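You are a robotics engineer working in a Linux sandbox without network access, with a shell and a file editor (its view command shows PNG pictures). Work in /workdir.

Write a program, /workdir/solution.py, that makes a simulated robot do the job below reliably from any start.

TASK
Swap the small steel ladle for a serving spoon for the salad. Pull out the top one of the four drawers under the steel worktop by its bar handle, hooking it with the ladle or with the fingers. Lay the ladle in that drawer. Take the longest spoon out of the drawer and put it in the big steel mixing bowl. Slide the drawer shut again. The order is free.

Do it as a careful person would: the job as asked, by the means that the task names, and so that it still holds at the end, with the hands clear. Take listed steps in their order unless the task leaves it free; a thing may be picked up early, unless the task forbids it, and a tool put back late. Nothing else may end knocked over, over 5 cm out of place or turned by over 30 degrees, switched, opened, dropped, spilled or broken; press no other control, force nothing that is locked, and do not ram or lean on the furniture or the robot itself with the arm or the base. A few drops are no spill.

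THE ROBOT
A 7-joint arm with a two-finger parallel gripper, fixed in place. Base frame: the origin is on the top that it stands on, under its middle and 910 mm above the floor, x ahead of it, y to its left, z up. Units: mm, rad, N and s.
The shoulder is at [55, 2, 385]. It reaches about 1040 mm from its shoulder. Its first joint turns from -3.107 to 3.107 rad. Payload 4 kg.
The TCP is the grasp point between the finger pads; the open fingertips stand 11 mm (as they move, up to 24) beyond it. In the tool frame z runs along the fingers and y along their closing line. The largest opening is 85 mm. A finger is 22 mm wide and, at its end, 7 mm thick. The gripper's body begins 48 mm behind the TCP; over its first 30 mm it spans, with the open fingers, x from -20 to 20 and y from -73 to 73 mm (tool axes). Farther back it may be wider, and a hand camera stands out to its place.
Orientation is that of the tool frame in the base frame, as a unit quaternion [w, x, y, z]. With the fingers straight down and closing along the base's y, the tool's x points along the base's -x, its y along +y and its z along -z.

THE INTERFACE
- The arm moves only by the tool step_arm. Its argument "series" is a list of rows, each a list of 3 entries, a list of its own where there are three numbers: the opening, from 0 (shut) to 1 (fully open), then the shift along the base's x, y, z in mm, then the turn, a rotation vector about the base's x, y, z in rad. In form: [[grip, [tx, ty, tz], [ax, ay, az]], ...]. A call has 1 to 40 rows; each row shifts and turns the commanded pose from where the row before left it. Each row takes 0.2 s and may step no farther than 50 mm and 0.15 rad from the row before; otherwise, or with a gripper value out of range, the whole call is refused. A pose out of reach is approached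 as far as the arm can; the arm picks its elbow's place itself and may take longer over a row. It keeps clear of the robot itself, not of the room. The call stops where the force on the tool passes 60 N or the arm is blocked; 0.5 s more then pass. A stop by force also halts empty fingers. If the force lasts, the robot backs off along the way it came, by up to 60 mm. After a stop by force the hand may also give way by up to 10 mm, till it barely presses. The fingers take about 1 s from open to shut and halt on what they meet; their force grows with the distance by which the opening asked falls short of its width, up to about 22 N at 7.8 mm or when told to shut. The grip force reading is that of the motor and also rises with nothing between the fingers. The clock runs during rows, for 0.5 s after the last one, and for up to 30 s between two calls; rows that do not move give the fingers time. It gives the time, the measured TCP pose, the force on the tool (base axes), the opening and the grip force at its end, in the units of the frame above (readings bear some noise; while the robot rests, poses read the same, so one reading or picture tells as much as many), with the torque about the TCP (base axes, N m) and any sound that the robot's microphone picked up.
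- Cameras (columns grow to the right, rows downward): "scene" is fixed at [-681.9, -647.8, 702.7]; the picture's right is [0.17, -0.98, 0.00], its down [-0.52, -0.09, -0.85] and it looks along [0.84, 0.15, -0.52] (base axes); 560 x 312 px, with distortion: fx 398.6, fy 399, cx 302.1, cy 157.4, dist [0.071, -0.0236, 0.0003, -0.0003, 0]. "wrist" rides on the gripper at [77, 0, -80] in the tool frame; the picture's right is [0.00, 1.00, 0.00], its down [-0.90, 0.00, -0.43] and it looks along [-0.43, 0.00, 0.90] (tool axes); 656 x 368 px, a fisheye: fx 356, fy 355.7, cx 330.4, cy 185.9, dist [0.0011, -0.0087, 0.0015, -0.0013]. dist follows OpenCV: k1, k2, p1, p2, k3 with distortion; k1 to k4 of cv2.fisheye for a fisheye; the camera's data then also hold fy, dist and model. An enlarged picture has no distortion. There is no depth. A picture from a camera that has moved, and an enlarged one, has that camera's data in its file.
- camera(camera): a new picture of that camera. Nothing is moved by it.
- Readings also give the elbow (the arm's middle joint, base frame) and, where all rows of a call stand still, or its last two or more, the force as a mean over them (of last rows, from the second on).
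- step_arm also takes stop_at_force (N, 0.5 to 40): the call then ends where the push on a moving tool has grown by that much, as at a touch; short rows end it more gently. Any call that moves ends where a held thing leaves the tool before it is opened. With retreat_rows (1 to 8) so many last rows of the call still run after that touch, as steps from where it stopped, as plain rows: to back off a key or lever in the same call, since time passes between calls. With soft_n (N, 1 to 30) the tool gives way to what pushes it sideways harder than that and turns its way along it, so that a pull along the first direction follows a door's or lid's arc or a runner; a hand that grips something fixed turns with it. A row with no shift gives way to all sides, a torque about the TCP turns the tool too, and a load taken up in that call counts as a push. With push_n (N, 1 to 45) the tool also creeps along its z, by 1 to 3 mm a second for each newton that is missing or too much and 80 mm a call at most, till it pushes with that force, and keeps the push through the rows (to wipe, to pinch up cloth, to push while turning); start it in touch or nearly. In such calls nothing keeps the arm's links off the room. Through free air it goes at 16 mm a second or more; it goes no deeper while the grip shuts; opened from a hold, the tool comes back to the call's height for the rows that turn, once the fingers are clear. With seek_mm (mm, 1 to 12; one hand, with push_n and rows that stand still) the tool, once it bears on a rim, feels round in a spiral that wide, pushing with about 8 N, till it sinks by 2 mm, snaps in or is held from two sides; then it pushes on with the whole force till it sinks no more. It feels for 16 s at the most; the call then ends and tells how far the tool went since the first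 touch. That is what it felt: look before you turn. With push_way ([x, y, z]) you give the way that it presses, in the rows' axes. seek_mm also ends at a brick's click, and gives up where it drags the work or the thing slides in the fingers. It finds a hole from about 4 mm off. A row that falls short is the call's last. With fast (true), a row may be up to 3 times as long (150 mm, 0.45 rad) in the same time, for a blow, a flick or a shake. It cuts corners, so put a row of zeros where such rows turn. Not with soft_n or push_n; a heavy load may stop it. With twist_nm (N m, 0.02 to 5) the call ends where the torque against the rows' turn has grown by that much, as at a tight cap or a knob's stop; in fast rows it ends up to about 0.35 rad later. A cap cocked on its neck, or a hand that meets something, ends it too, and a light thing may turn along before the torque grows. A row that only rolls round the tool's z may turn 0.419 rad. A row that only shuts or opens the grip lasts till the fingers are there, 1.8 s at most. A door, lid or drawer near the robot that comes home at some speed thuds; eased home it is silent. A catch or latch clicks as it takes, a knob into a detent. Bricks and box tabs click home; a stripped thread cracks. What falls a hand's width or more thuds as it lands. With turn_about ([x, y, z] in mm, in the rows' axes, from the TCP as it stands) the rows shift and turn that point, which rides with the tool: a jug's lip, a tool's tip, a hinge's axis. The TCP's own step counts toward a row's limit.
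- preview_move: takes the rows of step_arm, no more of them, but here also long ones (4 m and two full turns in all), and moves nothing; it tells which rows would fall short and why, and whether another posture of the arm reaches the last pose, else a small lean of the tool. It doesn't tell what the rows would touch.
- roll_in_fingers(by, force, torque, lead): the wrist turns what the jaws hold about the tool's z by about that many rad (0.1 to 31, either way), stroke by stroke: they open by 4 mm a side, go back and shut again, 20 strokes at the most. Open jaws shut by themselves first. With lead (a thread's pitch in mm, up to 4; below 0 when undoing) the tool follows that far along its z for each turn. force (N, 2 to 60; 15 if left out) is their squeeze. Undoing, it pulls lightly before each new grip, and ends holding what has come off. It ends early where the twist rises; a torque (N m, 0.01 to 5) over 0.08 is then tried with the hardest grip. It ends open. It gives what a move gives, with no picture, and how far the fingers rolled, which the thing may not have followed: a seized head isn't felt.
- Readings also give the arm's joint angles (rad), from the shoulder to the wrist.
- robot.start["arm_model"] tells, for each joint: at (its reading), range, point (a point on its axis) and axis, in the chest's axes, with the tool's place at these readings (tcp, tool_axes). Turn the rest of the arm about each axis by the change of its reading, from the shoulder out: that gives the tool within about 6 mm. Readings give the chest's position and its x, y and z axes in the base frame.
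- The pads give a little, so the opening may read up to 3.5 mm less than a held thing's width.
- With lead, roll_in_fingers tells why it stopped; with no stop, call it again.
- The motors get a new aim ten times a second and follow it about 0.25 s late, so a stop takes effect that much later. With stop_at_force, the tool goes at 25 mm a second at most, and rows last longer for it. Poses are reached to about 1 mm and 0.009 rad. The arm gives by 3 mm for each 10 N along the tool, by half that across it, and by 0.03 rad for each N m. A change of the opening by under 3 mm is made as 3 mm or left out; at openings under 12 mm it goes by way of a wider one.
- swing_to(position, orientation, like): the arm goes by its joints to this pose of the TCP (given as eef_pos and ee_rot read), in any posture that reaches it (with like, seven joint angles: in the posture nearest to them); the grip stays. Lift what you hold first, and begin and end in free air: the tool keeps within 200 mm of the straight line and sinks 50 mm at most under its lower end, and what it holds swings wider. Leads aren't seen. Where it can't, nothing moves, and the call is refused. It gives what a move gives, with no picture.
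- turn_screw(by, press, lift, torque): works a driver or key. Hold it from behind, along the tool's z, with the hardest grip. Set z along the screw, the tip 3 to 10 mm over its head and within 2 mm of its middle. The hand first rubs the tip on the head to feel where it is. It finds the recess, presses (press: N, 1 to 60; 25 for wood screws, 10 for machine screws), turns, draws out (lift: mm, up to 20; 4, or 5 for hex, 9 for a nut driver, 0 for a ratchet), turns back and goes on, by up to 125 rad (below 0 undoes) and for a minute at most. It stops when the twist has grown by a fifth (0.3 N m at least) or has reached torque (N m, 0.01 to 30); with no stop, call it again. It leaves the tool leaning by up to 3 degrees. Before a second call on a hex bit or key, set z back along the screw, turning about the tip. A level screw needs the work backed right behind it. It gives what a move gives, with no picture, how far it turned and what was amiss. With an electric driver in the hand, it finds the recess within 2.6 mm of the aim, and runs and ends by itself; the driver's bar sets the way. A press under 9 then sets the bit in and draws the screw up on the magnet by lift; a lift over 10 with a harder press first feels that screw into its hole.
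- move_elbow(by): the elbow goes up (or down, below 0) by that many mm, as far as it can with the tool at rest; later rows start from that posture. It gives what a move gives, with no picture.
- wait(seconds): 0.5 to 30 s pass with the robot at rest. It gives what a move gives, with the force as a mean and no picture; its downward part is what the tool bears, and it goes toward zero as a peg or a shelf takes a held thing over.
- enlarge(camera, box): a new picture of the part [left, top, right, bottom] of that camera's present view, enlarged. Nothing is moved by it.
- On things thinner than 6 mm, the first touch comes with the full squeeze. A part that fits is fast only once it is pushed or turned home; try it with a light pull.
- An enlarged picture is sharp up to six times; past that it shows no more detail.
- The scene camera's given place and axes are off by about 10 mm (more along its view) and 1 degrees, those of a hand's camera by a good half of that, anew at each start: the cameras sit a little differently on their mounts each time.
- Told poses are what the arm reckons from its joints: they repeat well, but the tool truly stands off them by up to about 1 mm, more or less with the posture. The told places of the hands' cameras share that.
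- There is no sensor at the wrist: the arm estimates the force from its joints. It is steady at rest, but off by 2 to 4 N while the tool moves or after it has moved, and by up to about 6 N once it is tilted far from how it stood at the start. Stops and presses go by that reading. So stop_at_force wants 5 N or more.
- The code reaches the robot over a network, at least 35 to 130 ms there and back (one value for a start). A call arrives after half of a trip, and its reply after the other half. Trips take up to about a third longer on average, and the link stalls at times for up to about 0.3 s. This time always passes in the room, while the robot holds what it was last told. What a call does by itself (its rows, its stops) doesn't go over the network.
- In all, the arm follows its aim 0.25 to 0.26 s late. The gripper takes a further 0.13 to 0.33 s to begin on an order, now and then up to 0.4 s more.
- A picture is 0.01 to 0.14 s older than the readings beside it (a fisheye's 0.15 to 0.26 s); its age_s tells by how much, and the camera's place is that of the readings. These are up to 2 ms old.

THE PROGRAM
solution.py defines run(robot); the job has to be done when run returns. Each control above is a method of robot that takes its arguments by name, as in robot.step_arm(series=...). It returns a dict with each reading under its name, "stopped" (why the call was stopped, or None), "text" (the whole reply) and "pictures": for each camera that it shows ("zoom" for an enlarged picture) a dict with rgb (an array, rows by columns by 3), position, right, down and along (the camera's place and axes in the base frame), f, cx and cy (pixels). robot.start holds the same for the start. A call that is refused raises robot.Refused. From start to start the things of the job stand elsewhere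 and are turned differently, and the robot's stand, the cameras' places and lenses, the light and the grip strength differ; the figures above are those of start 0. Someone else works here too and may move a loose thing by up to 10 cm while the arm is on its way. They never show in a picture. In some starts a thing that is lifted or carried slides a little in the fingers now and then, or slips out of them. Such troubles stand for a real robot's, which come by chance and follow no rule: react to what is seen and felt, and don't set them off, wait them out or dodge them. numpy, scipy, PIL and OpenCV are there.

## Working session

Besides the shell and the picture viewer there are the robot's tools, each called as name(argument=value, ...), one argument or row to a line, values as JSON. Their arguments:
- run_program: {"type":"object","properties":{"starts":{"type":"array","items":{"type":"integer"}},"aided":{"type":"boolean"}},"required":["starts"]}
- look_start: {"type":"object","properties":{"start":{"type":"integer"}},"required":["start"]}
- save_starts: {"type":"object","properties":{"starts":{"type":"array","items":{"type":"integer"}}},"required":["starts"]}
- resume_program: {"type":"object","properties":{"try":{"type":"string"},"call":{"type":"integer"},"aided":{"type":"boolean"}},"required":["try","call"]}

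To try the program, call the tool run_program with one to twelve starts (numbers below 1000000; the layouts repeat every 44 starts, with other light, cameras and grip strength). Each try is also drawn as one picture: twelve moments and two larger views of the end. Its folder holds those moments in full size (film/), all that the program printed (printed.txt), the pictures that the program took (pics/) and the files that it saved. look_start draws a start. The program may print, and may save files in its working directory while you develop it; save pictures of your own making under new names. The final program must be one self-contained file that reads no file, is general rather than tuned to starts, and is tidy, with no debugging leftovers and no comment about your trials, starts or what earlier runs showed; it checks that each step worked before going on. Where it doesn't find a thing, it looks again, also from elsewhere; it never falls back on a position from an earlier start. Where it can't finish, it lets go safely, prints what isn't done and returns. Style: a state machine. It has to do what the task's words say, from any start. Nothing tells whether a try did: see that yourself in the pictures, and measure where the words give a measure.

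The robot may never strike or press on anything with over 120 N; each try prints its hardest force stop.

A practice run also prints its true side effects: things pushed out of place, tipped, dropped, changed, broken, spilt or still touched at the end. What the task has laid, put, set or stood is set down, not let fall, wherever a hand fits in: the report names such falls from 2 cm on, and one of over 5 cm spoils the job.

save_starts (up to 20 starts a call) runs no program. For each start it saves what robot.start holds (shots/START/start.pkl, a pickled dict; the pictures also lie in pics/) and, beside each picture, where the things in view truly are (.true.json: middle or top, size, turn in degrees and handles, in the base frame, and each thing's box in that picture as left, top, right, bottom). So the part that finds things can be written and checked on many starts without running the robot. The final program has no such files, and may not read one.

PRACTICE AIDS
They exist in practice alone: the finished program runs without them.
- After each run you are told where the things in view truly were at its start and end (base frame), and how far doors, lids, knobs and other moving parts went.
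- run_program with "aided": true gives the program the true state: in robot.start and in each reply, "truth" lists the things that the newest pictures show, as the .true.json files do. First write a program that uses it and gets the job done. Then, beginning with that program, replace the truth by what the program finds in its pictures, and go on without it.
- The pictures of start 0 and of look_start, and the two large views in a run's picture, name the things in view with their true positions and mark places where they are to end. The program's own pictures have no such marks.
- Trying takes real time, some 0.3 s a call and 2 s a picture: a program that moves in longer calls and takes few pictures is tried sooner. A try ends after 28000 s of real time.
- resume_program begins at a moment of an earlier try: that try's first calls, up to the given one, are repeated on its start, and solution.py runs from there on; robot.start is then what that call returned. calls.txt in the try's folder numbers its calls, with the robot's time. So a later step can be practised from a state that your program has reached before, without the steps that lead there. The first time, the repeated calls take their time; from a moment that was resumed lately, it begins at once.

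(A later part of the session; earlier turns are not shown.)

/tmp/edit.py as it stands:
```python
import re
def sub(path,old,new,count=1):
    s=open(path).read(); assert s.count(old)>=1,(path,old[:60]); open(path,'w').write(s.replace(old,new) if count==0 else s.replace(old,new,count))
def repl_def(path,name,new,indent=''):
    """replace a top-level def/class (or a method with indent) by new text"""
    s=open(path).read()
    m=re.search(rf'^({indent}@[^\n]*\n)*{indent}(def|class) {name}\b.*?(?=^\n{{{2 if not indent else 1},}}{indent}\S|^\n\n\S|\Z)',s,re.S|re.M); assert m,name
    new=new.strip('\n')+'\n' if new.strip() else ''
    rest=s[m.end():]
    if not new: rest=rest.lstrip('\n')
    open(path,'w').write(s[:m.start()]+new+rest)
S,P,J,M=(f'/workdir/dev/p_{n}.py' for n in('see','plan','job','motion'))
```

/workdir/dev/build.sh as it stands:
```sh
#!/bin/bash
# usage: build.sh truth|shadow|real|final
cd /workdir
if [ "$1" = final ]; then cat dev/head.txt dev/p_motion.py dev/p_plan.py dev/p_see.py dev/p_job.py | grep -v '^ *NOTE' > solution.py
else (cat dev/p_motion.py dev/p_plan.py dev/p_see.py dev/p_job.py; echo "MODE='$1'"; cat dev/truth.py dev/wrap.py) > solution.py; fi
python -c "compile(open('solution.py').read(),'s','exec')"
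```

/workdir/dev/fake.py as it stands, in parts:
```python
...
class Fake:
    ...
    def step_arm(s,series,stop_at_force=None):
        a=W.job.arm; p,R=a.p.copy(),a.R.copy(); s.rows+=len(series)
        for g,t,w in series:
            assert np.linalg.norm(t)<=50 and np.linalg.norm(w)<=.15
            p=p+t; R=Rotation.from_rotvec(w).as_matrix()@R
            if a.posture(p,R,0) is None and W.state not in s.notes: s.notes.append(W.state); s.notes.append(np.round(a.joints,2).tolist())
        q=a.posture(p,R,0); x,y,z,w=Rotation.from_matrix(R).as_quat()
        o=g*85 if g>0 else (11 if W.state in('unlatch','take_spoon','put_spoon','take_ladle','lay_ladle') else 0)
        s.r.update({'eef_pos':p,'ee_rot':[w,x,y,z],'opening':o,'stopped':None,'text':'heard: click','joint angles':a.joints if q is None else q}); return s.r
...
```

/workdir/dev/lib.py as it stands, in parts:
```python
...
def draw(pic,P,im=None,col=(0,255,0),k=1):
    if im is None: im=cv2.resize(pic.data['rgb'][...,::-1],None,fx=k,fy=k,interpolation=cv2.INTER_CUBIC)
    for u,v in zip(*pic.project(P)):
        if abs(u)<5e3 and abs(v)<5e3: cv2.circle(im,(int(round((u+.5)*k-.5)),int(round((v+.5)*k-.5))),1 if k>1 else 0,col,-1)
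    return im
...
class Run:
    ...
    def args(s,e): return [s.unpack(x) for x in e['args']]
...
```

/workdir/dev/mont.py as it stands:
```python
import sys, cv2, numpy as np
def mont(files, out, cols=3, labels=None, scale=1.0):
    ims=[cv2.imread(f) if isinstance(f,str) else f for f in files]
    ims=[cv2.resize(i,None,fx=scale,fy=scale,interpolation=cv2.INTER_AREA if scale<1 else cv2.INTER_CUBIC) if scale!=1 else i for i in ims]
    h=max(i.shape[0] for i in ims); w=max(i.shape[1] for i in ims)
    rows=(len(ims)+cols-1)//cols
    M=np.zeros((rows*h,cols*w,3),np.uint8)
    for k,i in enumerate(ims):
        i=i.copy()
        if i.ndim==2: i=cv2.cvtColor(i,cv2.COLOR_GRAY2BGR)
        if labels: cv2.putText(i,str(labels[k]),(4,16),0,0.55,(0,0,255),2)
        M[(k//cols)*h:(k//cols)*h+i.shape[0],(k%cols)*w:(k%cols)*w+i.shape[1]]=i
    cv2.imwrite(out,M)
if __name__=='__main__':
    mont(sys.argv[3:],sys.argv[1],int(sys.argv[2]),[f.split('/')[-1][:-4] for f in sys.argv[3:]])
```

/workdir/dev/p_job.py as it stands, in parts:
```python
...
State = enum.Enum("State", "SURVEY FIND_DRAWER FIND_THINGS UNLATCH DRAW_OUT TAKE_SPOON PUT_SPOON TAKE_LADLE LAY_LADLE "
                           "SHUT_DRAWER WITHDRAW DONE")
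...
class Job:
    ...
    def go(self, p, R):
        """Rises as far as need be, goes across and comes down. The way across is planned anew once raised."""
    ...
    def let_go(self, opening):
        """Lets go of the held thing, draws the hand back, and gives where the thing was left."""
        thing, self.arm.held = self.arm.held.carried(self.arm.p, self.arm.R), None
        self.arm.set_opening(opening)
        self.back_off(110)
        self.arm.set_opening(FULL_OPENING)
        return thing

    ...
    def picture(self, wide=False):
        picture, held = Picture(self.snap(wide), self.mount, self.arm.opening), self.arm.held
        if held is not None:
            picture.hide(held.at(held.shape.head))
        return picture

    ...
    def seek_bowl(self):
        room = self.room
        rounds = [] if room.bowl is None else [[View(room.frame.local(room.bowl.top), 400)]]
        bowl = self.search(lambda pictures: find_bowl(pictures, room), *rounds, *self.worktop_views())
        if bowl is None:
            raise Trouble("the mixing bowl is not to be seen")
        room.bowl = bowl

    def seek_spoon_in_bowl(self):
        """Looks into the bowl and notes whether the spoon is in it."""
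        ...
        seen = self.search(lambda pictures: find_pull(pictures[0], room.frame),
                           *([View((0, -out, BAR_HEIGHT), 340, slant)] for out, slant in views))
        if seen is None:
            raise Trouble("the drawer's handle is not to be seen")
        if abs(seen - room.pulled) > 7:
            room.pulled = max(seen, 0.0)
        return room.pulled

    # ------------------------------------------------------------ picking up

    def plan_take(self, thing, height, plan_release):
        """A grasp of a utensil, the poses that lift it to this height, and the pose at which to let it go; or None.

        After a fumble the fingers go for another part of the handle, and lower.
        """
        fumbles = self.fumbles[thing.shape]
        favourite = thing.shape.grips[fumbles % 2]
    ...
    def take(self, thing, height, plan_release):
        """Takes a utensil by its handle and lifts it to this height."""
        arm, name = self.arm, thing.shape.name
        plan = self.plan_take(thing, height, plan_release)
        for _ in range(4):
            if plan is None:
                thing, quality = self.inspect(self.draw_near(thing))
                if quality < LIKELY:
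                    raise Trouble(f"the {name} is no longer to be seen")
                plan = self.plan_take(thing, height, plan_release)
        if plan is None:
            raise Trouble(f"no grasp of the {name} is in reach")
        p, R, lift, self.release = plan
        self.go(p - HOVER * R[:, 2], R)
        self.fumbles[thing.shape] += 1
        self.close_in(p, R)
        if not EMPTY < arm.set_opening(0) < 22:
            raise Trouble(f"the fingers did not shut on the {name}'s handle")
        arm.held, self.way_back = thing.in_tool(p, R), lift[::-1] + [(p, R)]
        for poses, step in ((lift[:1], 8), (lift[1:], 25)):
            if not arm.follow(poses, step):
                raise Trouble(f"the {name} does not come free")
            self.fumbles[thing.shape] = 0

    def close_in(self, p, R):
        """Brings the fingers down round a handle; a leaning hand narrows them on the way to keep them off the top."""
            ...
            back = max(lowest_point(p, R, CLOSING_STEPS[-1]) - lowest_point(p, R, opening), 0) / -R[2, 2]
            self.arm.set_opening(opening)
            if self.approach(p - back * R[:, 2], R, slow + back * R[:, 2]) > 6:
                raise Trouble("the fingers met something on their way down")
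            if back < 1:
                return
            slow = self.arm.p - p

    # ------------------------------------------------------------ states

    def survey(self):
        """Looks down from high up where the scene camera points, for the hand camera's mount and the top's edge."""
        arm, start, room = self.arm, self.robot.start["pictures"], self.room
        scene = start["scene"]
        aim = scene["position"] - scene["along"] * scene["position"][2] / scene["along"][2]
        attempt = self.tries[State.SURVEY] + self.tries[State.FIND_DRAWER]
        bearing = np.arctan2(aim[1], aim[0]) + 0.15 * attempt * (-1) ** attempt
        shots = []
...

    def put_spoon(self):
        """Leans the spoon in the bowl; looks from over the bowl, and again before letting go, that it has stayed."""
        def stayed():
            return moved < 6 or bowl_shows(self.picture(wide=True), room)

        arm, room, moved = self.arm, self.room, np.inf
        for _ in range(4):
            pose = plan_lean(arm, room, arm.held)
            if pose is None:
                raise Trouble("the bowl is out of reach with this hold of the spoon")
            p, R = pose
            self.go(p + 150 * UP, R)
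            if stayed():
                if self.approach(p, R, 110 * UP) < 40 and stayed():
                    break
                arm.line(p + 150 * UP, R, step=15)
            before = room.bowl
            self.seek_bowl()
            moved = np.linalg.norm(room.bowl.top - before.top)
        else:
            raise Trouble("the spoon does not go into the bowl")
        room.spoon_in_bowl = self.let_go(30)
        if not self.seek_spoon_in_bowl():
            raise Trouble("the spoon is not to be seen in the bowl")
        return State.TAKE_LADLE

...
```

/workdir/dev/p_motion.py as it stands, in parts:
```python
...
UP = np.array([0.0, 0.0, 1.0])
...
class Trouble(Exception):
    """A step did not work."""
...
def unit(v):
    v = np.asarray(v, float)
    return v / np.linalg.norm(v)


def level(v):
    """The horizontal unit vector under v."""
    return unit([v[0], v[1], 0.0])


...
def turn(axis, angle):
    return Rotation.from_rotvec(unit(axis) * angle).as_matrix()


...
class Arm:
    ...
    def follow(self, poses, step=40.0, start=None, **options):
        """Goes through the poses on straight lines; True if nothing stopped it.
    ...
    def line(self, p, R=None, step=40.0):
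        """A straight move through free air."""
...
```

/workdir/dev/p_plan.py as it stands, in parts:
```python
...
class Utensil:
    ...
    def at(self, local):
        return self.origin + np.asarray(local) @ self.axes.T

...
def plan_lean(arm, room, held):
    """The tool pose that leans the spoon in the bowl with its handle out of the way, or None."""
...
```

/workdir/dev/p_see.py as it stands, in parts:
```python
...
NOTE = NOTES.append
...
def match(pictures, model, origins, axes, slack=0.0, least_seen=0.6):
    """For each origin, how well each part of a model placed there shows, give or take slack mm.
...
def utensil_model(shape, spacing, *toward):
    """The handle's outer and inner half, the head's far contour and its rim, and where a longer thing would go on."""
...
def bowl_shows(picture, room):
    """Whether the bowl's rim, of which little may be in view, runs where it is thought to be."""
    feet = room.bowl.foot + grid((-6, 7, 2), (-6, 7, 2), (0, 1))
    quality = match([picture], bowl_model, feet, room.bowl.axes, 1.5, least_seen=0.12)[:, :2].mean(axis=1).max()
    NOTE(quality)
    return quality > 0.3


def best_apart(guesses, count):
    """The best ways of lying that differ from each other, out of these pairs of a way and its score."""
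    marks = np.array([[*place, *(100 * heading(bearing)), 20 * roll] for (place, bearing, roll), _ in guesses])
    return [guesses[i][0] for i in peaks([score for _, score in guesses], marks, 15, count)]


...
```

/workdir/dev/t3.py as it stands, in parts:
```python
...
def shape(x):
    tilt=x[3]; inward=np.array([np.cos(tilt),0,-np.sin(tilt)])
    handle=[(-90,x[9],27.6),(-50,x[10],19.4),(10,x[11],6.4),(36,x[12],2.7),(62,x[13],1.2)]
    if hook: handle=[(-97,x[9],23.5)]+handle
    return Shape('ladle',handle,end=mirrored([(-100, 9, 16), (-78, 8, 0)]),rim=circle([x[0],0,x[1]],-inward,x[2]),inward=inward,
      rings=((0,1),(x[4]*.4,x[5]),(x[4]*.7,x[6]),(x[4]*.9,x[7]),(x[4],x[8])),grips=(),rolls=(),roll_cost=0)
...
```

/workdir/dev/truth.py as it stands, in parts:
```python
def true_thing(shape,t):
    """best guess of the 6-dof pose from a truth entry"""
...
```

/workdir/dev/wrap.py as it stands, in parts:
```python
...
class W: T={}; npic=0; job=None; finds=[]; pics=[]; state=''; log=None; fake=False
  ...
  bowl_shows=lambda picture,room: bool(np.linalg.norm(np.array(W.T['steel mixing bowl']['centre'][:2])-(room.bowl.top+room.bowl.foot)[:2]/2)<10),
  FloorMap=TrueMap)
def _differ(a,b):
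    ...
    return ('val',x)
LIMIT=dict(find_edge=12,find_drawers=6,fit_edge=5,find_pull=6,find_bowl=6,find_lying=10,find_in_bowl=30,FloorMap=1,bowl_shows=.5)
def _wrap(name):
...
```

```bash
cd /workdir; cp dev/p_see.py dev/p_see_v7.py
cat > /tmp/e2.py <<'EOF'
exec(open('/workdir/dev/edit.py').read())
sub(S,'''def best_apart(''','''def handle_shows(picture, thing):
    """Whether a lying utensil's handle, of which little may be in view, runs where it is thought to be."""
    model, scores = functools.partial(utensil_model, thing.shape, 3.0), []
    for axes in (turn(UP, spin) @ thing.axes for spin in np.radians(np.arange(-3, 4))):
        origins = thing.origin + np.outer(np.arange(-4, 4.1, 0.5), level(np.cross(UP, axes[:, 0])))
        scores.append(match([picture], model, origins, axes, 0.5, least_seen=0.3)[:, :2].mean(axis=1))
    NOTE(np.max(scores))
    return np.max(scores) > -1


def best_apart(''')
sub(J,'''        self.close_in(p, R)
''','''        self.close_in(p, R)
        if not handle_shows(self.picture(wide=True), thing):
            raise Trouble(f"the {name} does not lie between the fingers as planned")
''')
repl_def(J,'put_spoon','''
    def put_spoon(self):
        """Leans the spoon in the bowl, watching the bowl unless a look from afar has just shown that it stayed."""
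        arm, room, moved = self.arm, self.room, np.inf
        for _ in range(4):
            pose = plan_lean(arm, room, arm.held)
            if pose is None:
                raise Trouble("the bowl is out of reach with this hold of the spoon")
            p, R = pose
            self.go(p + 150 * UP, R)
            if self.lower_spoon(p, R, watch=moved > 6):
                break
            arm.line(p + 150 * UP, R, step=15)
            before = room.bowl
            self.seek_bowl()
            moved = np.linalg.norm(room.bowl.top - before.top)
        else:
            raise Trouble("the spoon does not go into the bowl")
        room.spoon_in_bowl = self.let_go(30)
        if not self.seek_spoon_in_bowl():
            raise Trouble("the spoon is not to be seen in the bowl")
        return State.TAKE_LADLE
''','    ')
sub(J,'''    # ------------------------------------------------------------ states
''','''    def lower_spoon(self, p, R, watch):
        """Lowers the spoon stretch by stretch while the bowl shows in its place; True if it may be let go then."""
        def stayed():
            return not watch or bowl_shows(self.picture(wide=True), self.room)

        for height in (110, 75, 40, 0):
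            if not stayed():
                return False
            if not self.arm.follow([(p + height * UP, R)], step=5, stop_at_force=8):
                break
        return np.linalg.norm(self.arm.p - p) < 40 and stayed()

    # ------------------------------------------------------------ states
''')
sub(J,'------ picking up','------ picking up and putting down')
w='/workdir/dev/wrap.py'
sub(w,"  FloorMap=TrueMap)","  handle_shows=lambda picture,thing: True if W.fake else bool(_differ(true_thing(thing.shape,W.T[{'spoon':'serving spoon','ladle':'sauce ladle'}[thing.shape.name]]),thing)<15),\n  FloorMap=TrueMap)")
sub(w,"bowl_shows=.5)","bowl_shows=.5,handle_shows=.5)")
EOF
python /tmp/e2.py; cat dev/truth.py; cat dev/lib.py; export OMP_NUM_THREADS=1; timeout 200 python dev/fake.py "[0,5,9]"; dev/build.sh shadow
```

```text
def true_thing(shape,t):
    """best guess of the 6-dof pose from a truth entry"""
    yaw,tilt=np.radians(t['yaw']),np.radians(t['tilt']); c=np.array([0,0,29.7 if shape is LADLE else 10.7]); opts=[]
    ground=FLOOR if t['centre'][2]<-80 else 0.
    for s in(1,-1):
        th=Utensil.lying(shape,np.array([0,0,ground]),yaw,s*tilt); th.origin=th.origin+(np.array(t['centre'])-th.at(c))*[1,1,0]
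        h=t.get('handles'); opts.append((np.linalg.norm((th.at([-38,0,19])-h[0])[:2]) if h and shape is LADLE else 0,th))
    th=min(opts,key=lambda o:o[0])[1]
    return th if abs(th.at(c)[2]-t['centre'][2])<12 else None
import sys,json,glob,pickle,time,os
for f in('p_motion','p_plan','p_see','truth'): exec(compile(open(f'/workdir/dev/{f}.py').read(),f,'exec'))
sys.path.insert(0,'/workdir/dev')
from vis import load
from mont import mont
def draw(pic,P,im=None,col=(0,255,0),k=1):
    if im is None: im=cv2.resize(pic.data['rgb'][...,::-1],None,fx=k,fy=k,interpolation=cv2.INTER_CUBIC)
    for u,v in zip(*pic.project(P)):
        if abs(u)<5e3 and abs(v)<5e3: cv2.circle(im,(int(round((u+.5)*k-.5)),int(round((v+.5)*k-.5))),1 if k>1 else 0,col,-1)
    return im
def field_image(pic,blur=0):
    f=pic.fields[blur]; h=(np.arctan2(f[...,1],f[...,0])%(2*np.pi))/2/np.pi*180
    return cv2.cvtColor(np.dstack([h,np.full_like(h,200),np.clip(np.linalg.norm(f[...,:2],axis=2),0,1)*255]).astype(np.uint8),cv2.COLOR_HSV2BGR)
def true_frame(T):
    d=T['top drawer']; a=np.array(d['axis']); a=heading(np.round(np.arctan2(a[1],a[0])/np.radians(5))*np.radians(5)); return Frame(np.array(d['handles'][0])-a*d['now'],-a)
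class Rb: pass
def layout(i):
    r=Rb(); r.start=pickle.load(open(f'/workdir/shots/{i}/start.pkl','rb')); arm=Arm(r); T={}
    for c in('scene','wrist'):
        for t in json.load(open(f'/workdir/shots/{i}/pics/000_{c}.true.json'))['things']: T[t['name']]=t
    room=Room(arm); room.frame=true_frame(T)
    room.bowl=Bowl(T['steel mixing bowl']['centre'])
    l=T['sauce ladle']; room.ladle=true_thing(LADLE,l)
    return arm,room
class Run:
    def __init__(s,r):
        s.dir=sorted(glob.glob(f'/workdir/runs/*{r}'))[-1]; s.name=os.path.basename(s.dir); s.start=int(s.name.split('start')[1])
        d=pickle.load(open(s.dir+'/finds.pkl','rb')); s.finds,s.pics=d['finds'],d['pics']
        s.files=sorted(glob.glob(s.dir+'/pics/*.png'))[2:]; s.mount=s.finds[0]['mount']
        s.arm,s.room=layout(s.start%44); s.F=s.room.frame
    def data(s,i):
        d={k:v for k,v in load(s.files[i]).items() if v is not None}; d['index']=i; return d
    def pic(s,i): return Picture(s.data(i),s.mount,s.pics[i]['opening'])
    def unpack(s,x):
        k=x[0]
        if k=='pic': return s.pic(x[1])
        if k=='list': return [s.unpack(y) for y in x[1]]
        if k=='room':
            r=Room(s.arm); vars(r).update({a:s.unpack(b) for a,b in x[1].items()})
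            if isinstance(r.bowl,np.ndarray): r.bowl=Bowl(r.bowl)
            return r
        if k=='bowl': return Bowl(x[1],x[2])
        if k=='frame': return Frame(x[1],x[2])
        if k=='shape': return dict(ladle=LADLE,spoon=SPOON)[x[1]]
        if k=='thing': return Utensil(dict(ladle=LADLE,spoon=SPOON)[x[1]],x[2],x[3])
        return x[1]
    def args(s,e): return [s.unpack(x) for x in e['args']]
    def show(s,ids,cols=4,scale=.6,out='/workdir/dev/m.png'):
        mont([s.files[i] for i in ids],out,cols,labels=[f"{s.start}:{i} {s.pics[i]['state']}" for i in ids],scale=scale)
    def where(s,t):
        a=heading(np.radians(t['yaw']))@s.F.axes
        return (s.F.local(t['centre']).round().astype(int).tolist(),int(np.degrees(np.arctan2(a[1],a[0]))),t['tilt'],t['foot_top_z'])
def crop(p,th,lab,size=150,k=2.6):
    u,v=p.project(th.at(th.shape.points)); c=int((u.min()+u.max())/2),int((v.min()+v.max())/2); h=int(max(np.ptp(u),np.ptp(v))/2*1.25); k=470/(2*h)
    o=utensil_model(th.shape,4,*np.round(unit(p.eye-th.origin)@th.axes,1))
    im=draw(p,th.at(o.points),k=k); im=cv2.copyMakeBorder(im,500,500,500,500,0); x,y=int(c[0]*k)+500,int(c[1]*k)+500
    im=im[y-235:y+235,x-235:x+235].copy(); cv2.putText(im,lab,(5,20),0,.6,(0,0,255),2); return im
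def floor_pic(R,e):
    A=R.args(e); m=FloorMap(*A); room=A[1]; d=m.distances
    xs,ys=np.meshgrid(np.arange(-254,254,1.1),np.arange(18,-400,-1.1)); P=room.frame.origin+np.dstack([xs,ys,xs*0+FLOOR+4])@room.frame.axes.T
    out=np.zeros(xs.shape+(3,),np.uint8)
    for p in A[0]:
        u,v=p.project(P); im=p.sample(p.data['rgb'][...,::-1].copy(),u,v); ok=(p.sample(unhidden(p,room,FLOOR).fields[0][...,2],u,v)>.5)|(out.sum(2)==0); out[ok]=im[ok]
    g=m.gap(np.dstack([xs,ys])); out[g<=0]=out[g<=0]*.6+[0,0,100]; out[(g>19)&(g<21.5)]=(0,160,0); cv2.putText(out,str(R.start),(5,20),0,.7,(255,0,0),2); return out
def true_mount(R):
    """mount that best fits the truly placed things"""
    f=R.dir+'/mount.npy'
    if os.path.exists(f): return np.load(f)
    obs=[]; seen=set()
    for e in R.finds:
        if 'T' not in e: continue
        T=e['T']; ids=lambda a:[a[1]] if a[0]=='pic' else [x[1] for x in a[1]]
        if e['name']=='find_pull':
            c=np.array([[0,-T['top drawer']['now'],BAR_HEIGHT]]); obs+=[(R.pic(i),lambda p,s,c=c:rate_bar([p],R.F,c,s)[0]) for i in ids(e['args'][0])[:1]]
        if e['name']=='find_bowl' and e['state']!='put_spoon':
            c=np.array(T['steel mixing bowl']['centre'])*[1,1,0]; obs+=[(R.pic(i),lambda p,s,c=c:match([p],bowl_model,c,np.eye(3),s)[0]@[.5,.3,.2]) for i in ids(e['args'][0])[-1:]]
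        if e['name']=='find_lying' and len(obs)<14 and first(R.unpack(e['true'])) is not None:
            th=first(R.unpack(e['true']))
            if abs(th.rest()[2])<.1: obs+=[(R.pic(i),lambda p,s,th=th:rate_utensil(p,th,s)[0]) for i in ids(e['args'][1])]
        if e['name']=='find_edge': obs+=[(R.pic(i),lambda p,s:.5*rate_edge([p],R.F,0.,s)[0,0]) for i in ids(e['args'][0])]
    fp=Picture(R.data(0),R.mount,None); obs.append((fp,lambda p,s:2*match([p],finger_model,p.p,p.R,s/6)[0,0]))
    def score(m,s):
        for p,_ in obs: p.set_mount(m)
        return np.mean([f(p,s) for p,f in obs])
    m=R.finds[3]['mount']
    for s in(4,2,1,1): m,q=climb(lambda m:score(m,s),m,s*np.array([.4,.4,.7,.003,.003,.003]))
    np.save(f,m); return m
def first(x): return x[0] if isinstance(x,(list,tuple)) else x
0 ['Done.'] [] 1078 10
5 ['Done.'] [('drag', [-135.0, 18.0, -124.0], [0.0, 0.6, -0.8], [0.4, -0.7, -0.6]), ('drag', [-87.0, 10.0, -123.0], [-0.0, 0.6, -0.8], [0.5, -0.7, -0.5])] 1177 23
9 ['Done.'] [] 1069 7
```

run_program(
  starts=[1030,1031,1034,1021,600,601,602,603,604,605,606,607],
  aided=true,
)

```text
start 1030: the program ran to its end; ended at 331 s after 160 calls; force stops 0; side effects: none; picture: runs/044_start1030/film.png
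truly, at the start (base frame, mm): top drawer middle [585.0, -405.0, -131.0], slid to 0.0 (shut 0.0, open 475.0); sauce ladle middle [676.0, -588.0, 30.0], turned -10.0 degrees; steel mixing bowl middle [431.0, -375.0, 63.0], turned -45.0 degrees; toaster oven temperature dial middle [632.0, -176.0, 192.0], turned to 0.0 degrees (shut 0.0, open 270.0); toaster oven door middle [487.0, -10.0, 143.0], turned to -0.0 degrees (shut 0.0, open 88.0)
truly, at the end (base frame, mm): top drawer middle [585.0, -405.0, -131.0], slid to 0.0 (shut 0.0, open 475.0); serving spoon middle [483.0, -342.0, 84.0], turned -151.0 degrees; steel mixing bowl middle [431.0, -375.0, 63.0], turned -45.0 degrees; toaster oven temperature dial middle [632.0, -176.0, 192.0], turned to 0.0 degrees (shut 0.0, open 270.0); toaster oven timer dial middle [632.0, -176.0, 94.0], turned to 0.0 degrees (shut 0.0, open 270.0); toaster oven door middle [487.0, -10.0, 143.0], turned to -0.0 degrees (shut 0.0, open 88.0)
truly, parts that move: top drawer slides from 0 (shut) to 475 (open) mm: 0 at the start, 0 to 360.2 on the way, 0 at the end; toaster oven temperature dial turns from 0 (shut) to 270 (open) degrees: 0 at the start, 0 to 0 on the way, 0 at the end; toaster oven door turns from 0 (shut) to 88 (open) degrees: -0 at the start, -0 to -0 on the way, -0 at the end; toaster oven timer dial turns from 0 (shut) to 270 (open) degrees: 0 at the start, 0 to 0 on the way, 0 at the end; second drawer slides from 0 (shut) to 475 (open) mm: 0 at the start, 0 to 0 on the way, 0 at the end; third drawer slides from 0 (shut) to 475 (open) mm: 0 at the start, 0 to 0 on the way, 0 at the end
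Done.

start 1031: the program ran to its end; ended at 348 s after 164 calls; force stops 0; side effects: none; picture: runs/044_start1031/film.png
truly, at the start (base frame, mm): top drawer middle [650.0, -127.0, -131.0], slid to 0.0 (shut 0.0, open 475.0); sauce ladle middle [528.0, -73.0, 30.0], turned -40.0 degrees; steel mixing bowl middle [895.0, -19.0, 63.0], turned -167.0 degrees
truly, at the end (base frame, mm): top drawer middle [650.0, -127.0, -131.0], slid to -0.0 (shut 0.0, open 475.0); serving spoon middle [948.0, -48.0, 84.0], turned 151.0 degrees; steel mixing bowl middle [895.0, -19.0, 63.0], turned -168.0 degrees; toaster oven temperature dial middle [778.0, -323.0, 192.0], turned to 0.0 degrees (shut 0.0, open 270.0); toaster oven timer dial middle [778.0, -323.0, 94.0], turned to 0.0 degrees (shut 0.0, open 270.0); toaster oven door middle [999.0, -337.0, 143.0], turned to -0.0 degrees (shut 0.0, open 88.0)
truly, parts that move: top drawer slides from 0 (shut) to 475 (open) mm: 0 at the start, 0 to 452.6 on the way, -0 at the end; toaster oven temperature dial turns from 0 (shut) to 270 (open) degrees: 0 at the start, 0 to 0 on the way, 0 at the end; toaster oven timer dial turns from 0 (shut) to 270 (open) degrees: 0 at the start, 0 to 0 on the way, 0 at the end; toaster oven door turns from 0 (shut) to 88 (open) degrees: -0 at the start, -0 to -0 on the way, -0 at the end; second drawer slides from 0 (shut) to 475 (open) mm: 0 at the start, 0 to 0 on the way, 0 at the end; third drawer slides from 0 (shut) to 475 (open) mm: 0 at the start, 0 to 0 on the way, 0 at the end; induction hob heat dial turns from 210 (shut) to 0 (open) degrees: 210 at the start, 210 to 210 on the way, 210 at the end
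Done.

start 1034: the program ran to its end; ended at 342 s after 167 calls; force stops 0; side effects: none; picture: runs/044_start1034/film.png
truly, at the start (base frame, mm): top drawer middle [441.0, 549.0, -131.0], slid to 0.0 (shut 0.0, open 475.0); sauce ladle middle [561.0, 562.0, 30.0], turned 143.0 degrees; steel mixing bowl middle [240.0, 330.0, 63.0], turned -83.0 degrees
truly, at the end (base frame, mm): top drawer middle [441.0, 549.0, -131.0], slid to 0.0 (shut 0.0, open 475.0); serving spoon middle [177.0, 328.0, 85.0], turned 6.0 degrees; steel mixing bowl middle [240.0, 330.0, 63.0], turned -83.0 degrees; toaster oven door middle [45.0, 451.0, 143.0], turned to -0.0 degrees (shut 0.0, open 88.0); toaster oven temperature dial middle [211.0, 597.0, 192.0], turned to 0.0 degrees (shut 0.0, open 270.0)
truly, parts that move: top drawer slides from 0 (shut) to 475 (open) mm: 0 at the start, 0 to 395.1 on the way, 0 at the end; toaster oven temperature dial turns from 0 (shut) to 270 (open) degrees: 0 at the start, 0 to 0 on the way, 0 at the end; toaster oven door turns from 0 (shut) to 88 (open) degrees: -0 at the start, -0 to -0 on the way, -0 at the end; toaster oven timer dial turns from 0 (shut) to 270 (open) degrees: 0 at the start, 0 to 0 on the way, 0 at the end; second drawer slides from 0 (shut) to 475 (open) mm: 0 at the start, 0 to 0 on the way, 0 at the end; third drawer slides from 0 (shut) to 475 (open) mm: 0 at the start, 0 to 0 on the way, 0 at the end; induction hob heat dial turns from 210 (shut) to 0 (open) degrees: 210 at the start, 210 to 210 on the way, 210 at the end
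Done.

start 1021: the program ran to its end; ended at 375 s after 175 calls; force stops 0; side effects: none; picture: runs/044_start1021/film.png
truly, at the start (base frame, mm): top drawer middle [479.0, -370.0, -131.0], slid to 0.0 (shut 0.0, open 475.0); sauce ladle middle [572.0, -636.0, 30.0], turned -75.0 degrees; steel mixing bowl middle [204.0, -226.0, 63.0], turned 38.0 degrees; toaster oven door middle [381.0, 25.0, 143.0], turned to -0.0 degrees (shut 0.0, open 88.0); toaster oven temperature dial middle [526.0, -141.0, 192.0], turned to 0.0 degrees (shut 0.0, open 270.0)
truly, at the end (base frame, mm): top drawer middle [479.0, -370.0, -131.0], slid to 0.0 (shut 0.0, open 475.0); serving spoon middle [244.0, -176.0, 86.0], turned -129.0 degrees; steel mixing bowl middle [204.0, -226.0, 63.0], turned 38.0 degrees; toaster oven door middle [381.0, 25.0, 143.0], turned to -0.0 degrees (shut 0.0, open 88.0); toaster oven temperature dial middle [526.0, -141.0, 192.0], turned to 0.0 degrees (shut 0.0, open 270.0)
truly, parts that move: top drawer slides from 0 (shut) to 475 (open) mm: 0 at the start, 0 to 378.2 on the way, 0 at the end; toaster oven door turns from 0 (shut) to 88 (open) degrees: -0 at the start, -0 to -0 on the way, -0 at the end; toaster oven temperature dial turns from 0 (shut) to 270 (open) degrees: 0 at the start, 0 to 0 on the way, 0 at the end; toaster oven timer dial turns from 0 (shut) to 270 (open) degrees: 0 at the start, 0 to 0 on the way, 0 at the end; second drawer slides from 0 (shut) to 475 (open) mm: 0 at the start, 0 to 0 on the way, 0 at the end; third drawer slides from 0 (shut) to 475 (open) mm: 0 at the start, 0 to 0 on the way, 0 at the end; induction hob heat dial turns from 210 (shut) to 0 (open) degrees: 210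 at the start, 210 to 210 on the way, 210 at the end
Done.

start 600: the program ran to its end; ended at 543 s after 235 calls; force stops 0; side effects: none; picture: runs/044_start600/film.png
truly, at the start (base frame, mm): top drawer middle [-77.0, 600.0, -131.0], slid to 0.0 (shut 0.0, open 475.0); sauce ladle middle [24.0, 898.0, 30.0], turned -16.0 degrees; steel mixing bowl middle [51.0, 571.0, 63.0], turned -89.0 degrees
truly, at the end (base frame, mm): top drawer middle [-77.0, 600.0, -131.0], slid to 0.0 (shut 0.0, open 475.0); sauce ladle middle [31.0, 955.0, 19.0], turned -5.0 degrees; serving spoon middle [-11.0, 572.0, 85.0], turned 2.0 degrees; steel mixing bowl middle [51.0, 571.0, 63.0], turned -89.0 degrees; toaster oven temperature dial middle [-273.0, 472.0, 192.0], turned to 0.0 degrees (shut 0.0, open 270.0)
truly, parts that move: top drawer slides from 0 (shut) to 475 (open) mm: 0 at the start, 0 to 453.9 on the way, 0 at the end; toaster oven temperature dial turns from 0 (shut) to 270 (open) degrees: 0 at the start, 0 to 0 on the way, 0 at the end; toaster oven door turns from 0 (shut) to 88 (open) degrees: -0 at the start, -0 to -0 on the way, -0 at the end; toaster oven timer dial turns from 0 (shut) to 270 (open) degrees: 0 at the start, 0 to 0 on the way, 0 at the end; second drawer slides from 0 (shut) to 475 (open) mm: 0 at the start, 0 to 0 on the way, 0 at the end; third drawer slides from 0 (shut) to 475 (open) mm: 0 at the start, 0 to 0 on the way, 0 at the end
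? find_things fit_edge 2 8 
? take_ladle handle_shows 24 1 0.06
TAKE_LADLE: the fingers did not shut on the ladle's handle
TAKE_LADLE: the ladle is out of reach
TAKE_LADLE: the ladle is out of reach
TAKE_LADLE: the ladle is out of reach
TAKE_LADLE: the ladle is out of reach
Not done: the ladle is not in the drawer.

start 601: the program ran to its end; ended at 375 s after 182 calls; force stops 0; side effects: none; picture: runs/044_start601/film.png
truly, at the start (base frame, mm): top drawer middle [650.0, 127.0, -131.0], slid to 0.0 (shut 0.0, open 475.0); sauce ladle middle [965.0, 9.0, 30.0], turned -140.0 degrees; steel mixing bowl middle [520.0, 40.0, 63.0], turned 0.0 degrees
truly, at the end (base frame, mm): top drawer middle [650.0, 127.0, -131.0], slid to -0.0 (shut 0.0, open 475.0); serving spoon middle [569.0, 13.0, 83.0], turned 140.0 degrees; steel mixing bowl middle [520.0, 40.0, 63.0], turned 0.0 degrees; toaster oven temperature dial middle [522.0, 323.0, 192.0], turned to 0.0 degrees (shut 0.0, open 270.0); toaster oven timer dial middle [522.0, 323.0, 94.0], turned to 0.0 degrees (shut 0.0, open 270.0); toaster oven door middle [301.0, 337.0, 143.0], turned to -0.0 degrees (shut 0.0, open 88.0)
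truly, parts that move: top drawer slides from 0 (shut) to 475 (open) mm: 0 at the start, 0 to 454.6 on the way, -0 at the end; toaster oven temperature dial turns from 0 (shut) to 270 (open) degrees: 0 at the start, 0 to 0 on the way, 0 at the end; toaster oven door turns from 0 (shut) to 88 (open) degrees: -0 at the start, -0 to -0 on the way, -0 at the end; toaster oven timer dial turns from 0 (shut) to 270 (open) degrees: 0 at the start, 0 to 0 on the way, 0 at the end; second drawer slides from 0 (shut) to 475 (open) mm: 0 at the start, 0 to 0 on the way, 0 at the end; third drawer slides from 0 (shut) to 475 (open) mm: 0 at the start, 0 to 0 on the way, 0 at the end
? take_ladle handle_shows 24 1 0.38
Done.

start 602: the program ran to its end; ended at 355 s after 169 calls; force stops 0; side effects: none; picture: runs/044_start602/film.png
truly, at the start (base frame, mm): top drawer middle [229.0, 408.0, -131.0], slid to 0.0 (shut 0.0, open 475.0); sauce ladle middle [478.0, 498.0, 30.0], turned 87.0 degrees; steel mixing bowl middle [272.0, 276.0, 63.0], turned -140.0 degrees
truly, at the end (base frame, mm): top drawer middle [229.0, 408.0, -131.0], slid to 0.0 (shut 0.0, open 475.0); serving spoon middle [227.0, 308.0, 83.0], turned -24.0 degrees; steel mixing bowl middle [272.0, 276.0, 63.0], turned -140.0 degrees; toaster oven temperature dial middle [-1.0, 455.0, 192.0], turned to 0.0 degrees (shut 0.0, open 270.0); toaster oven timer dial middle [-1.0, 455.0, 94.0], turned to 0.0 degrees (shut 0.0, open 270.0)
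truly, parts that move: top drawer slides from 0 (shut) to 475 (open) mm: 0 at the start, 0 to 467.5 on the way, 0 at the end; toaster oven temperature dial turns from 0 (shut) to 270 (open) degrees: 0 at the start, 0 to 0 on the way, 0 at the end; toaster oven door turns from 0 (shut) to 88 (open) degrees: -0 at the start, -0 to -0 on the way, -0 at the end; toaster oven timer dial turns from 0 (shut) to 270 (open) degrees: 0 at the start, 0 to 0 on the way, 0 at the end; second drawer slides from 0 (shut) to 475 (open) mm: 0 at the start, 0 to 0 on the way, 0 at the end; third drawer slides from 0 (shut) to 475 (open) mm: 0 at the start, 0 to 0 on the way, 0 at the end
Done.

start 603: the program ran to its end; ended at 353 s after 165 calls; force stops 0; side effects: none; picture: runs/044_start603/film.png
truly, at the start (base frame, mm): top drawer middle [370.0, 549.0, -131.0], slid to 0.0 (shut 0.0, open 475.0); sauce ladle middle [607.0, 530.0, 30.0], turned -138.0 degrees; steel mixing bowl middle [339.0, 396.0, 63.0], turned 45.0 degrees
truly, at the end (base frame, mm): top drawer middle [370.0, 549.0, -131.0], slid to 0.0 (shut 0.0, open 475.0); serving spoon middle [279.0, 416.0, 86.0], turned -19.0 degrees; steel mixing bowl middle [339.0, 396.0, 63.0], turned 45.0 degrees; toaster oven temperature dial middle [141.0, 597.0, 192.0], turned to 0.0 degrees (shut 0.0, open 270.0); toaster oven timer dial middle [141.0, 597.0, 94.0], turned to 0.0 degrees (shut 0.0, open 270.0); toaster oven door middle [-25.0, 451.0, 143.0], turned to -0.0 degrees (shut 0.0, open 88.0)
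truly, parts that move: top drawer slides from 0 (shut) to 475 (open) mm: 0 at the start, 0 to 463.4 on the way, 0 at the end; toaster oven temperature dial turns from 0 (shut) to 270 (open) degrees: 0 at the start, 0 to 0 on the way, 0 at the end; toaster oven door turns from 0 (shut) to 88 (open) degrees: -0 at the start, -0 to -0 on the way, -0 at the end; toaster oven timer dial turns from 0 (shut) to 270 (open) degrees: 0 at the start, 0 to 0 on the way, 0 at the end; second drawer slides from 0 (shut) to 475 (open) mm: 0 at the start, 0 to 0 on the way, 0 at the end; third drawer slides from 0 (shut) to 475 (open) mm: 0 at the start, 0 to 0 on the way, 0 at the end
? find_things fit_edge 2 7 
Done.

start 604: the program ran to its end; ended at 347 s after 161 calls; force stops 0; side effects: none; picture: runs/044_start604/film.png
truly, at the start (base frame, mm): top drawer middle [585.0, -405.0, -131.0], slid to 0.0 (shut 0.0, open 475.0); sauce ladle middle [560.0, -595.0, 30.0], turned -109.0 degrees; steel mixing bowl middle [340.0, -289.0, 63.0], turned 35.0 degrees
truly, at the end (base frame, mm): top drawer middle [585.0, -405.0, -131.0], slid to 0.0 (shut 0.0, open 475.0); serving spoon middle [381.0, -240.0, 86.0], turned -129.0 degrees; steel mixing bowl middle [340.0, -289.0, 63.0], turned 35.0 degrees; toaster oven temperature dial middle [632.0, -176.0, 192.0], turned to 0.0 degrees (shut 0.0, open 270.0); toaster oven door middle [487.0, -10.0, 143.0], turned to -0.0 degrees (shut 0.0, open 88.0)
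truly, parts that move: top drawer slides from 0 (shut) to 475 (open) mm: 0 at the start, 0 to 354.4 on the way, 0 at the end; toaster oven temperature dial turns from 0 (shut) to 270 (open) degrees: 0 at the start, 0 to 0 on the way, 0 at the end; toaster oven door turns from 0 (shut) to 88 (open) degrees: -0 at the start, -0 to -0 on the way, -0 at the end; toaster oven timer dial turns from 0 (shut) to 270 (open) degrees: 0 at the start, 0 to 0 on the way, 0 at the end; second drawer slides from 0 (shut) to 475 (open) mm: 0 at the start, 0 to 0 on the way, 0 at the end; third drawer slides from 0 (shut) to 475 (open) mm: 0 at the start, 0 to 0 on the way, 0 at the end; induction hob heat dial turns from 210 (shut) to 0 (open) degrees: 210 at the start, 210 to 210 on the way, 210 at the end
Done.

start 605: the program ran to its end; ended at 347 s after 165 calls; force stops 0; side effects: none; picture: runs/044_start605/film.png
truly, at the start (base frame, mm): top drawer middle [299.0, 479.0, -131.0], slid to 0.0 (shut 0.0, open 475.0); sauce ladle middle [458.0, 584.0, 30.0], turned 61.0 degrees; steel mixing bowl middle [173.0, 225.0, 65.0], turned -144.0 degrees
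truly, at the end (base frame, mm): top drawer middle [299.0, 479.0, -131.0], slid to 0.0 (shut 0.0, open 475.0); serving spoon middle [120.0, 259.0, 91.0], turned -27.0 degrees; steel mixing bowl middle [179.0, 236.0, 66.0], turned -146.0 degrees; toaster oven temperature dial middle [70.0, 526.0, 192.0], turned to 0.0 degrees (shut 0.0, open 270.0); toaster oven door middle [-96.0, 381.0, 143.0], turned to -0.0 degrees (shut 0.0, open 88.0)
truly, parts that move: top drawer slides from 0 (shut) to 475 (open) mm: 0 at the start, 0 to 467.9 on the way, 0 at the end; toaster oven temperature dial turns from 0 (shut) to 270 (open) degrees: 0 at the start, 0 to 0 on the way, 0 at the end; toaster oven timer dial turns from 0 (shut) to 270 (open) degrees: 0 at the start, 0 to 0 on the way, 0 at the end; toaster oven door turns from 0 (shut) to 88 (open) degrees: -0 at the start, -0 to -0 on the way, -0 at the end; second drawer slides from 0 (shut) to 475 (open) mm: 0 at the start, 0 to 0 on the way, 0 at the end; third drawer slides from 0 (shut) to 475 (open) mm: 0 at the start, 0 to 0 on the way, 0 at the end; induction hob heat dial turns from 210 (shut) to 0 (open) degrees: 210 at the start, 210 to 210 on the way, 210 at the end
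? find_things fit_edge 2 6 
Done.

start 606: the program ran to its end; ended at 347 s after 169 calls; force stops 0; side effects: none; picture: runs/044_start606/film.png
truly, at the start (base frame, mm): top drawer middle [549.0, -370.0, -131.0], slid to 0.0 (shut 0.0, open 475.0); sauce ladle middle [593.0, -602.0, 30.0], turned 23.0 degrees; steel mixing bowl middle [333.0, -227.0, 63.0], turned 156.0 degrees
truly, at the end (base frame, mm): top drawer middle [549.0, -370.0, -131.0], slid to 0.0 (shut 0.0, open 475.0); serving spoon middle [355.0, -169.0, 85.0], turned -108.0 degrees; steel mixing bowl middle [333.0, -227.0, 63.0], turned 156.0 degrees; toaster oven temperature dial middle [597.0, -140.0, 192.0], turned to 0.0 degrees (shut 0.0, open 270.0); toaster oven door middle [451.0, 25.0, 143.0], turned to -0.0 degrees (shut 0.0, open 88.0)
truly, parts that move: top drawer slides from 0 (shut) to 475 (open) mm: 0 at the start, 0 to 399.4 on the way, 0 at the end; toaster oven temperature dial turns from 0 (shut) to 270 (open) degrees: 0 at the start, 0 to 0 on the way, 0 at the end; toaster oven door turns from 0 (shut) to 88 (open) degrees: -0 at the start, -0 to -0 on the way, -0 at the end; toaster oven timer dial turns from 0 (shut) to 270 (open) degrees: 0 at the start, 0 to 0 on the way, 0 at the end; second drawer slides from 0 (shut) to 475 (open) mm: 0 at the start, 0 to 0 on the way, 0 at the end; third drawer slides from 0 (shut) to 475 (open) mm: 0 at the start, 0 to 0 on the way, 0 at the end; induction hob heat dial turns from 210 (shut) to 0 (open) degrees: 210 at the start, 210 to 210 on the way, 210 at the end
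Done.

start 607: the program ran to its end; ended at 372 s after 176 calls; force stops 0; side effects: none; picture: runs/044_start607/film.png
truly, at the start (base frame, mm): top drawer middle [550.0, -127.0, -131.0], slid to 0.0 (shut 0.0, open 475.0); sauce ladle middle [455.0, 28.0, 30.0], turned -12.0 degrees; steel mixing bowl middle [853.0, -141.0, 63.0], turned 119.0 degrees; toaster oven temperature dial middle [678.0, -323.0, 192.0], turned to 0.0 degrees (shut 0.0, open 270.0); toaster oven timer dial middle [678.0, -323.0, 94.0], turned to 0.0 degrees (shut 0.0, open 270.0); tongs middle [600.0, -301.0, 15.0], turned -89.0 degrees; honey bread middle [288.0, -299.0, 27.0]; large plate middle [292.0, -299.0, 23.0], turned 180.0 degrees; foil sheet middle [290.0, -303.0, 18.0], its own corners [[348.0, -241.0, 19.0], [228.0, -243.0, 18.0], [230.0, -361.0, 19.0], [353.0, -363.0, 20.0]], 100% lying open; chopping board middle [306.0, -297.0, 6.0], turned 180.0 degrees
truly, at the end (base frame, mm): top drawer middle [550.0, -127.0, -131.0], slid to 0.0 (shut 0.0, open 475.0); serving spoon middle [899.0, -183.0, 85.0], turned 141.0 degrees; steel mixing bowl middle [853.0, -141.0, 63.0], turned 119.0 degrees; toaster oven temperature dial middle [678.0, -323.0, 192.0], turned to 0.0 degrees (shut 0.0, open 270.0); toaster oven door middle [899.0, -337.0, 143.0], turned to -0.0 degrees (shut 0.0, open 88.0); toaster oven timer dial middle [678.0, -323.0, 94.0], turned to 0.0 degrees (shut 0.0, open 270.0); toaster oven middle [860.0, -497.0, 130.0], turned 180.0 degrees; tongs middle [600.0, -301.0, 15.0], turned -89.0 degrees
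truly, parts that move: top drawer slides from 0 (shut) to 475 (open) mm: 0 at the start, 0 to 462.7 on the way, 0 at the end; toaster oven temperature dial turns from 0 (shut) to 270 (open) degrees: 0 at the start, 0 to 0 on the way, 0 at the end; toaster oven timer dial turns from 0 (shut) to 270 (open) degrees: 0 at the start, 0 to 0 on the way, 0 at the end; toaster oven door turns from 0 (shut) to 88 (open) degrees: -0 at the start, -0 to -0 on the way, -0 at the end; second drawer slides from 0 (shut) to 475 (open) mm: 0 at the start, 0 to 0 on the way, 0 at the end; third drawer slides from 0 (shut) to 475 (open) mm: 0 at the start, 0 to 0 on the way, 0 at the end; induction hob heat dial turns from 210 (shut) to 0 (open) degrees: 210 at the start, 210 to 210 on the way, 210 at the end
Done.
```

```bash
cd /workdir; export OMP_NUM_THREADS=1; cat > /tmp/a.py <<'EOF'
exec(open('/workdir/dev/lib.py').read())
ims=[];lab=[]
for d in sorted(glob.glob('/workdir/runs/044_*')):
    R=Run(os.path.basename(d)); out=[]
    for e in R.finds:
        if e['name'] in('handle_shows','bowl_shows'):
            out.append(f"{e['name'][0]}{e['notes'][-1]:.2f}{'' if e['true'][1] else '(moved)'}")
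            if e['name'][0]=='h':
                p,th=R.args(e); o=utensil_model(th.shape,6,*np.round(unit(p.eye-th.origin)@th.axes,1))
                ims.append(draw(p,th.at(o.points))); lab.append(f"{R.start} {out[-1]}")
    print(R.start,*out)
mont(ims,'/workdir/dev/m.png',5,lab,.55)
R=Run('044_start600'); print(R.arm.shoulder)
last=None
for i,p in enumerate(R.pics):
    t=p['T'].get('sauce ladle'); k=(t['centre'],t['yaw'],t['tilt'])
    if k!=last: print(i,p['state'],k); last=k
EOF
python /tmp/a.py; cat dev/mc.py
```

```text
1021 h0.81 b0.62 b0.68 b0.68 b0.73 b0.81 h0.87
1030 h0.70 b0.56 b0.54 b0.59 b0.65 b0.60 h0.85
1031 h0.67 b0.55 b0.60 b0.67 b0.68 b0.77 h0.82
1034 h0.61 b0.69 b0.64 b0.64 b0.63 b0.84 h0.59
600 h0.78 b0.63 b0.62 b0.67 b0.70 b0.68 h0.06(moved)
601 h0.72 b0.67 b0.60 b0.65 b0.70 b0.77 h0.38(moved)
602 h0.81 b0.70 b0.59 b0.64 b0.72 b0.74 h0.85
603 h0.74 b0.39 b0.43 b0.46 b0.52 b0.70 h0.64
604 h0.84 b0.52 b0.62 b0.66 b0.68 b0.60 h0.84
605 h0.72 b0.67 b0.59 b0.54 b0.58 b0.62 h0.70
606 h0.69 b0.47 b0.51 b0.55 b0.61 b0.67 h0.73
607 h0.66 b0.59 b0.63 b0.68 b0.69 b0.95 h0.88
[ 5.980e+01 -1.000e-01  3.846e+02]
0 survey ([24.0, 898.0, 30.0], -16.0, 0)
26 take_ladle ([31.0, 955.0, 19.0], -5.0, 89)
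"""mc.py part: is there a plan for a ladle that someone has moved?"""
exec(open('/workdir/dev/lib.py').read()); exec(open('/workdir/dev/p_job.py').read())
part=int(sys.argv[1]); only=eval(sys.argv[2]) if len(sys.argv)>2 else None
class Free:
    def __init__(s,room): s.lo,s.hi=room.drawer_floor(); s.hi[1]=EDGE
    def gap(s,P): return np.minimum(P-s.lo,s.hi-P).min(axis=-1)
bad=0; n=0; rs=[]
for i in range(44):
    arm,room=layout(i); F=room.frame; L=room.ladle; rng=np.random.default_rng(i)
    room.pulled=HandleMoves(arm,room).longest_pull(); job=Job.__new__(Job); job.arm,job.room,job.takes=arm,room,collections.Counter()
    for k in range(12):
        pl,b,_=L.rest(); th=Utensil.lying(LADLE,pl*[1,1,0]+rng.uniform(40,100)*heading(rng.uniform(0,6.3)),b+rng.normal()*.25,rng.choice([0,.61,.7,.9,.98,1.55])*rng.choice([-1,1]))
        P=th.at(LADLE.points)
        if F.local(P)[:,1].min()<EDGE or F.local(P)[:,1].max()>330 or np.hypot(*(P-room.bowl.foot).T[:2]).min()<110 or np.hypot(*(P-arm.shoulder).T[:2]).min()<100: continue
        if (i+k)%2!=part or only and (i,k) not in only: continue
        t=time.time(); plan=job.plan_take(th,110,lambda thing,held:plan_lay(arm,room,thing,held,Free(room))); n+=1
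        log=[]
        for _ in range(4):
            if plan is not None: break
            d=plan_fetch(arm,room,th)
            if d is None: break
            log.append((int(np.linalg.norm(d.shift)+.5),int(np.degrees(np.arccos(-d.R[2,2]))))); th=Utensil(LADLE,th.origin+d.shift,th.axes)
            plan=job.plan_take(th,110,lambda thing,held:plan_lay(arm,room,thing,held,Free(room)))
        if log: print((i,k),log,plan is not None)
        if plan is None:
            bad+=1; g=sum(1 for _ in itertools.islice(grasps(arm,room,th,[(u,0) for u in th.shape.grips],1.5),100)); out=level(th.origin-arm.shoulder)
            print((i,k),'r',int(np.hypot(*(th.origin-arm.shoulder)[:2])),'head-out',int(np.degrees(np.arccos(np.dot(out,heading(th.rest()[1]))))),'roll',round(th.rest()[2],1),'bowl',int(np.hypot(*(th.origin-room.bowl.foot)[:2])),'grasps',g,'rake',plan_rake(arm,room,th) is not None,round(time.time()-t),flush=True)
print(bad,'of',n)
```

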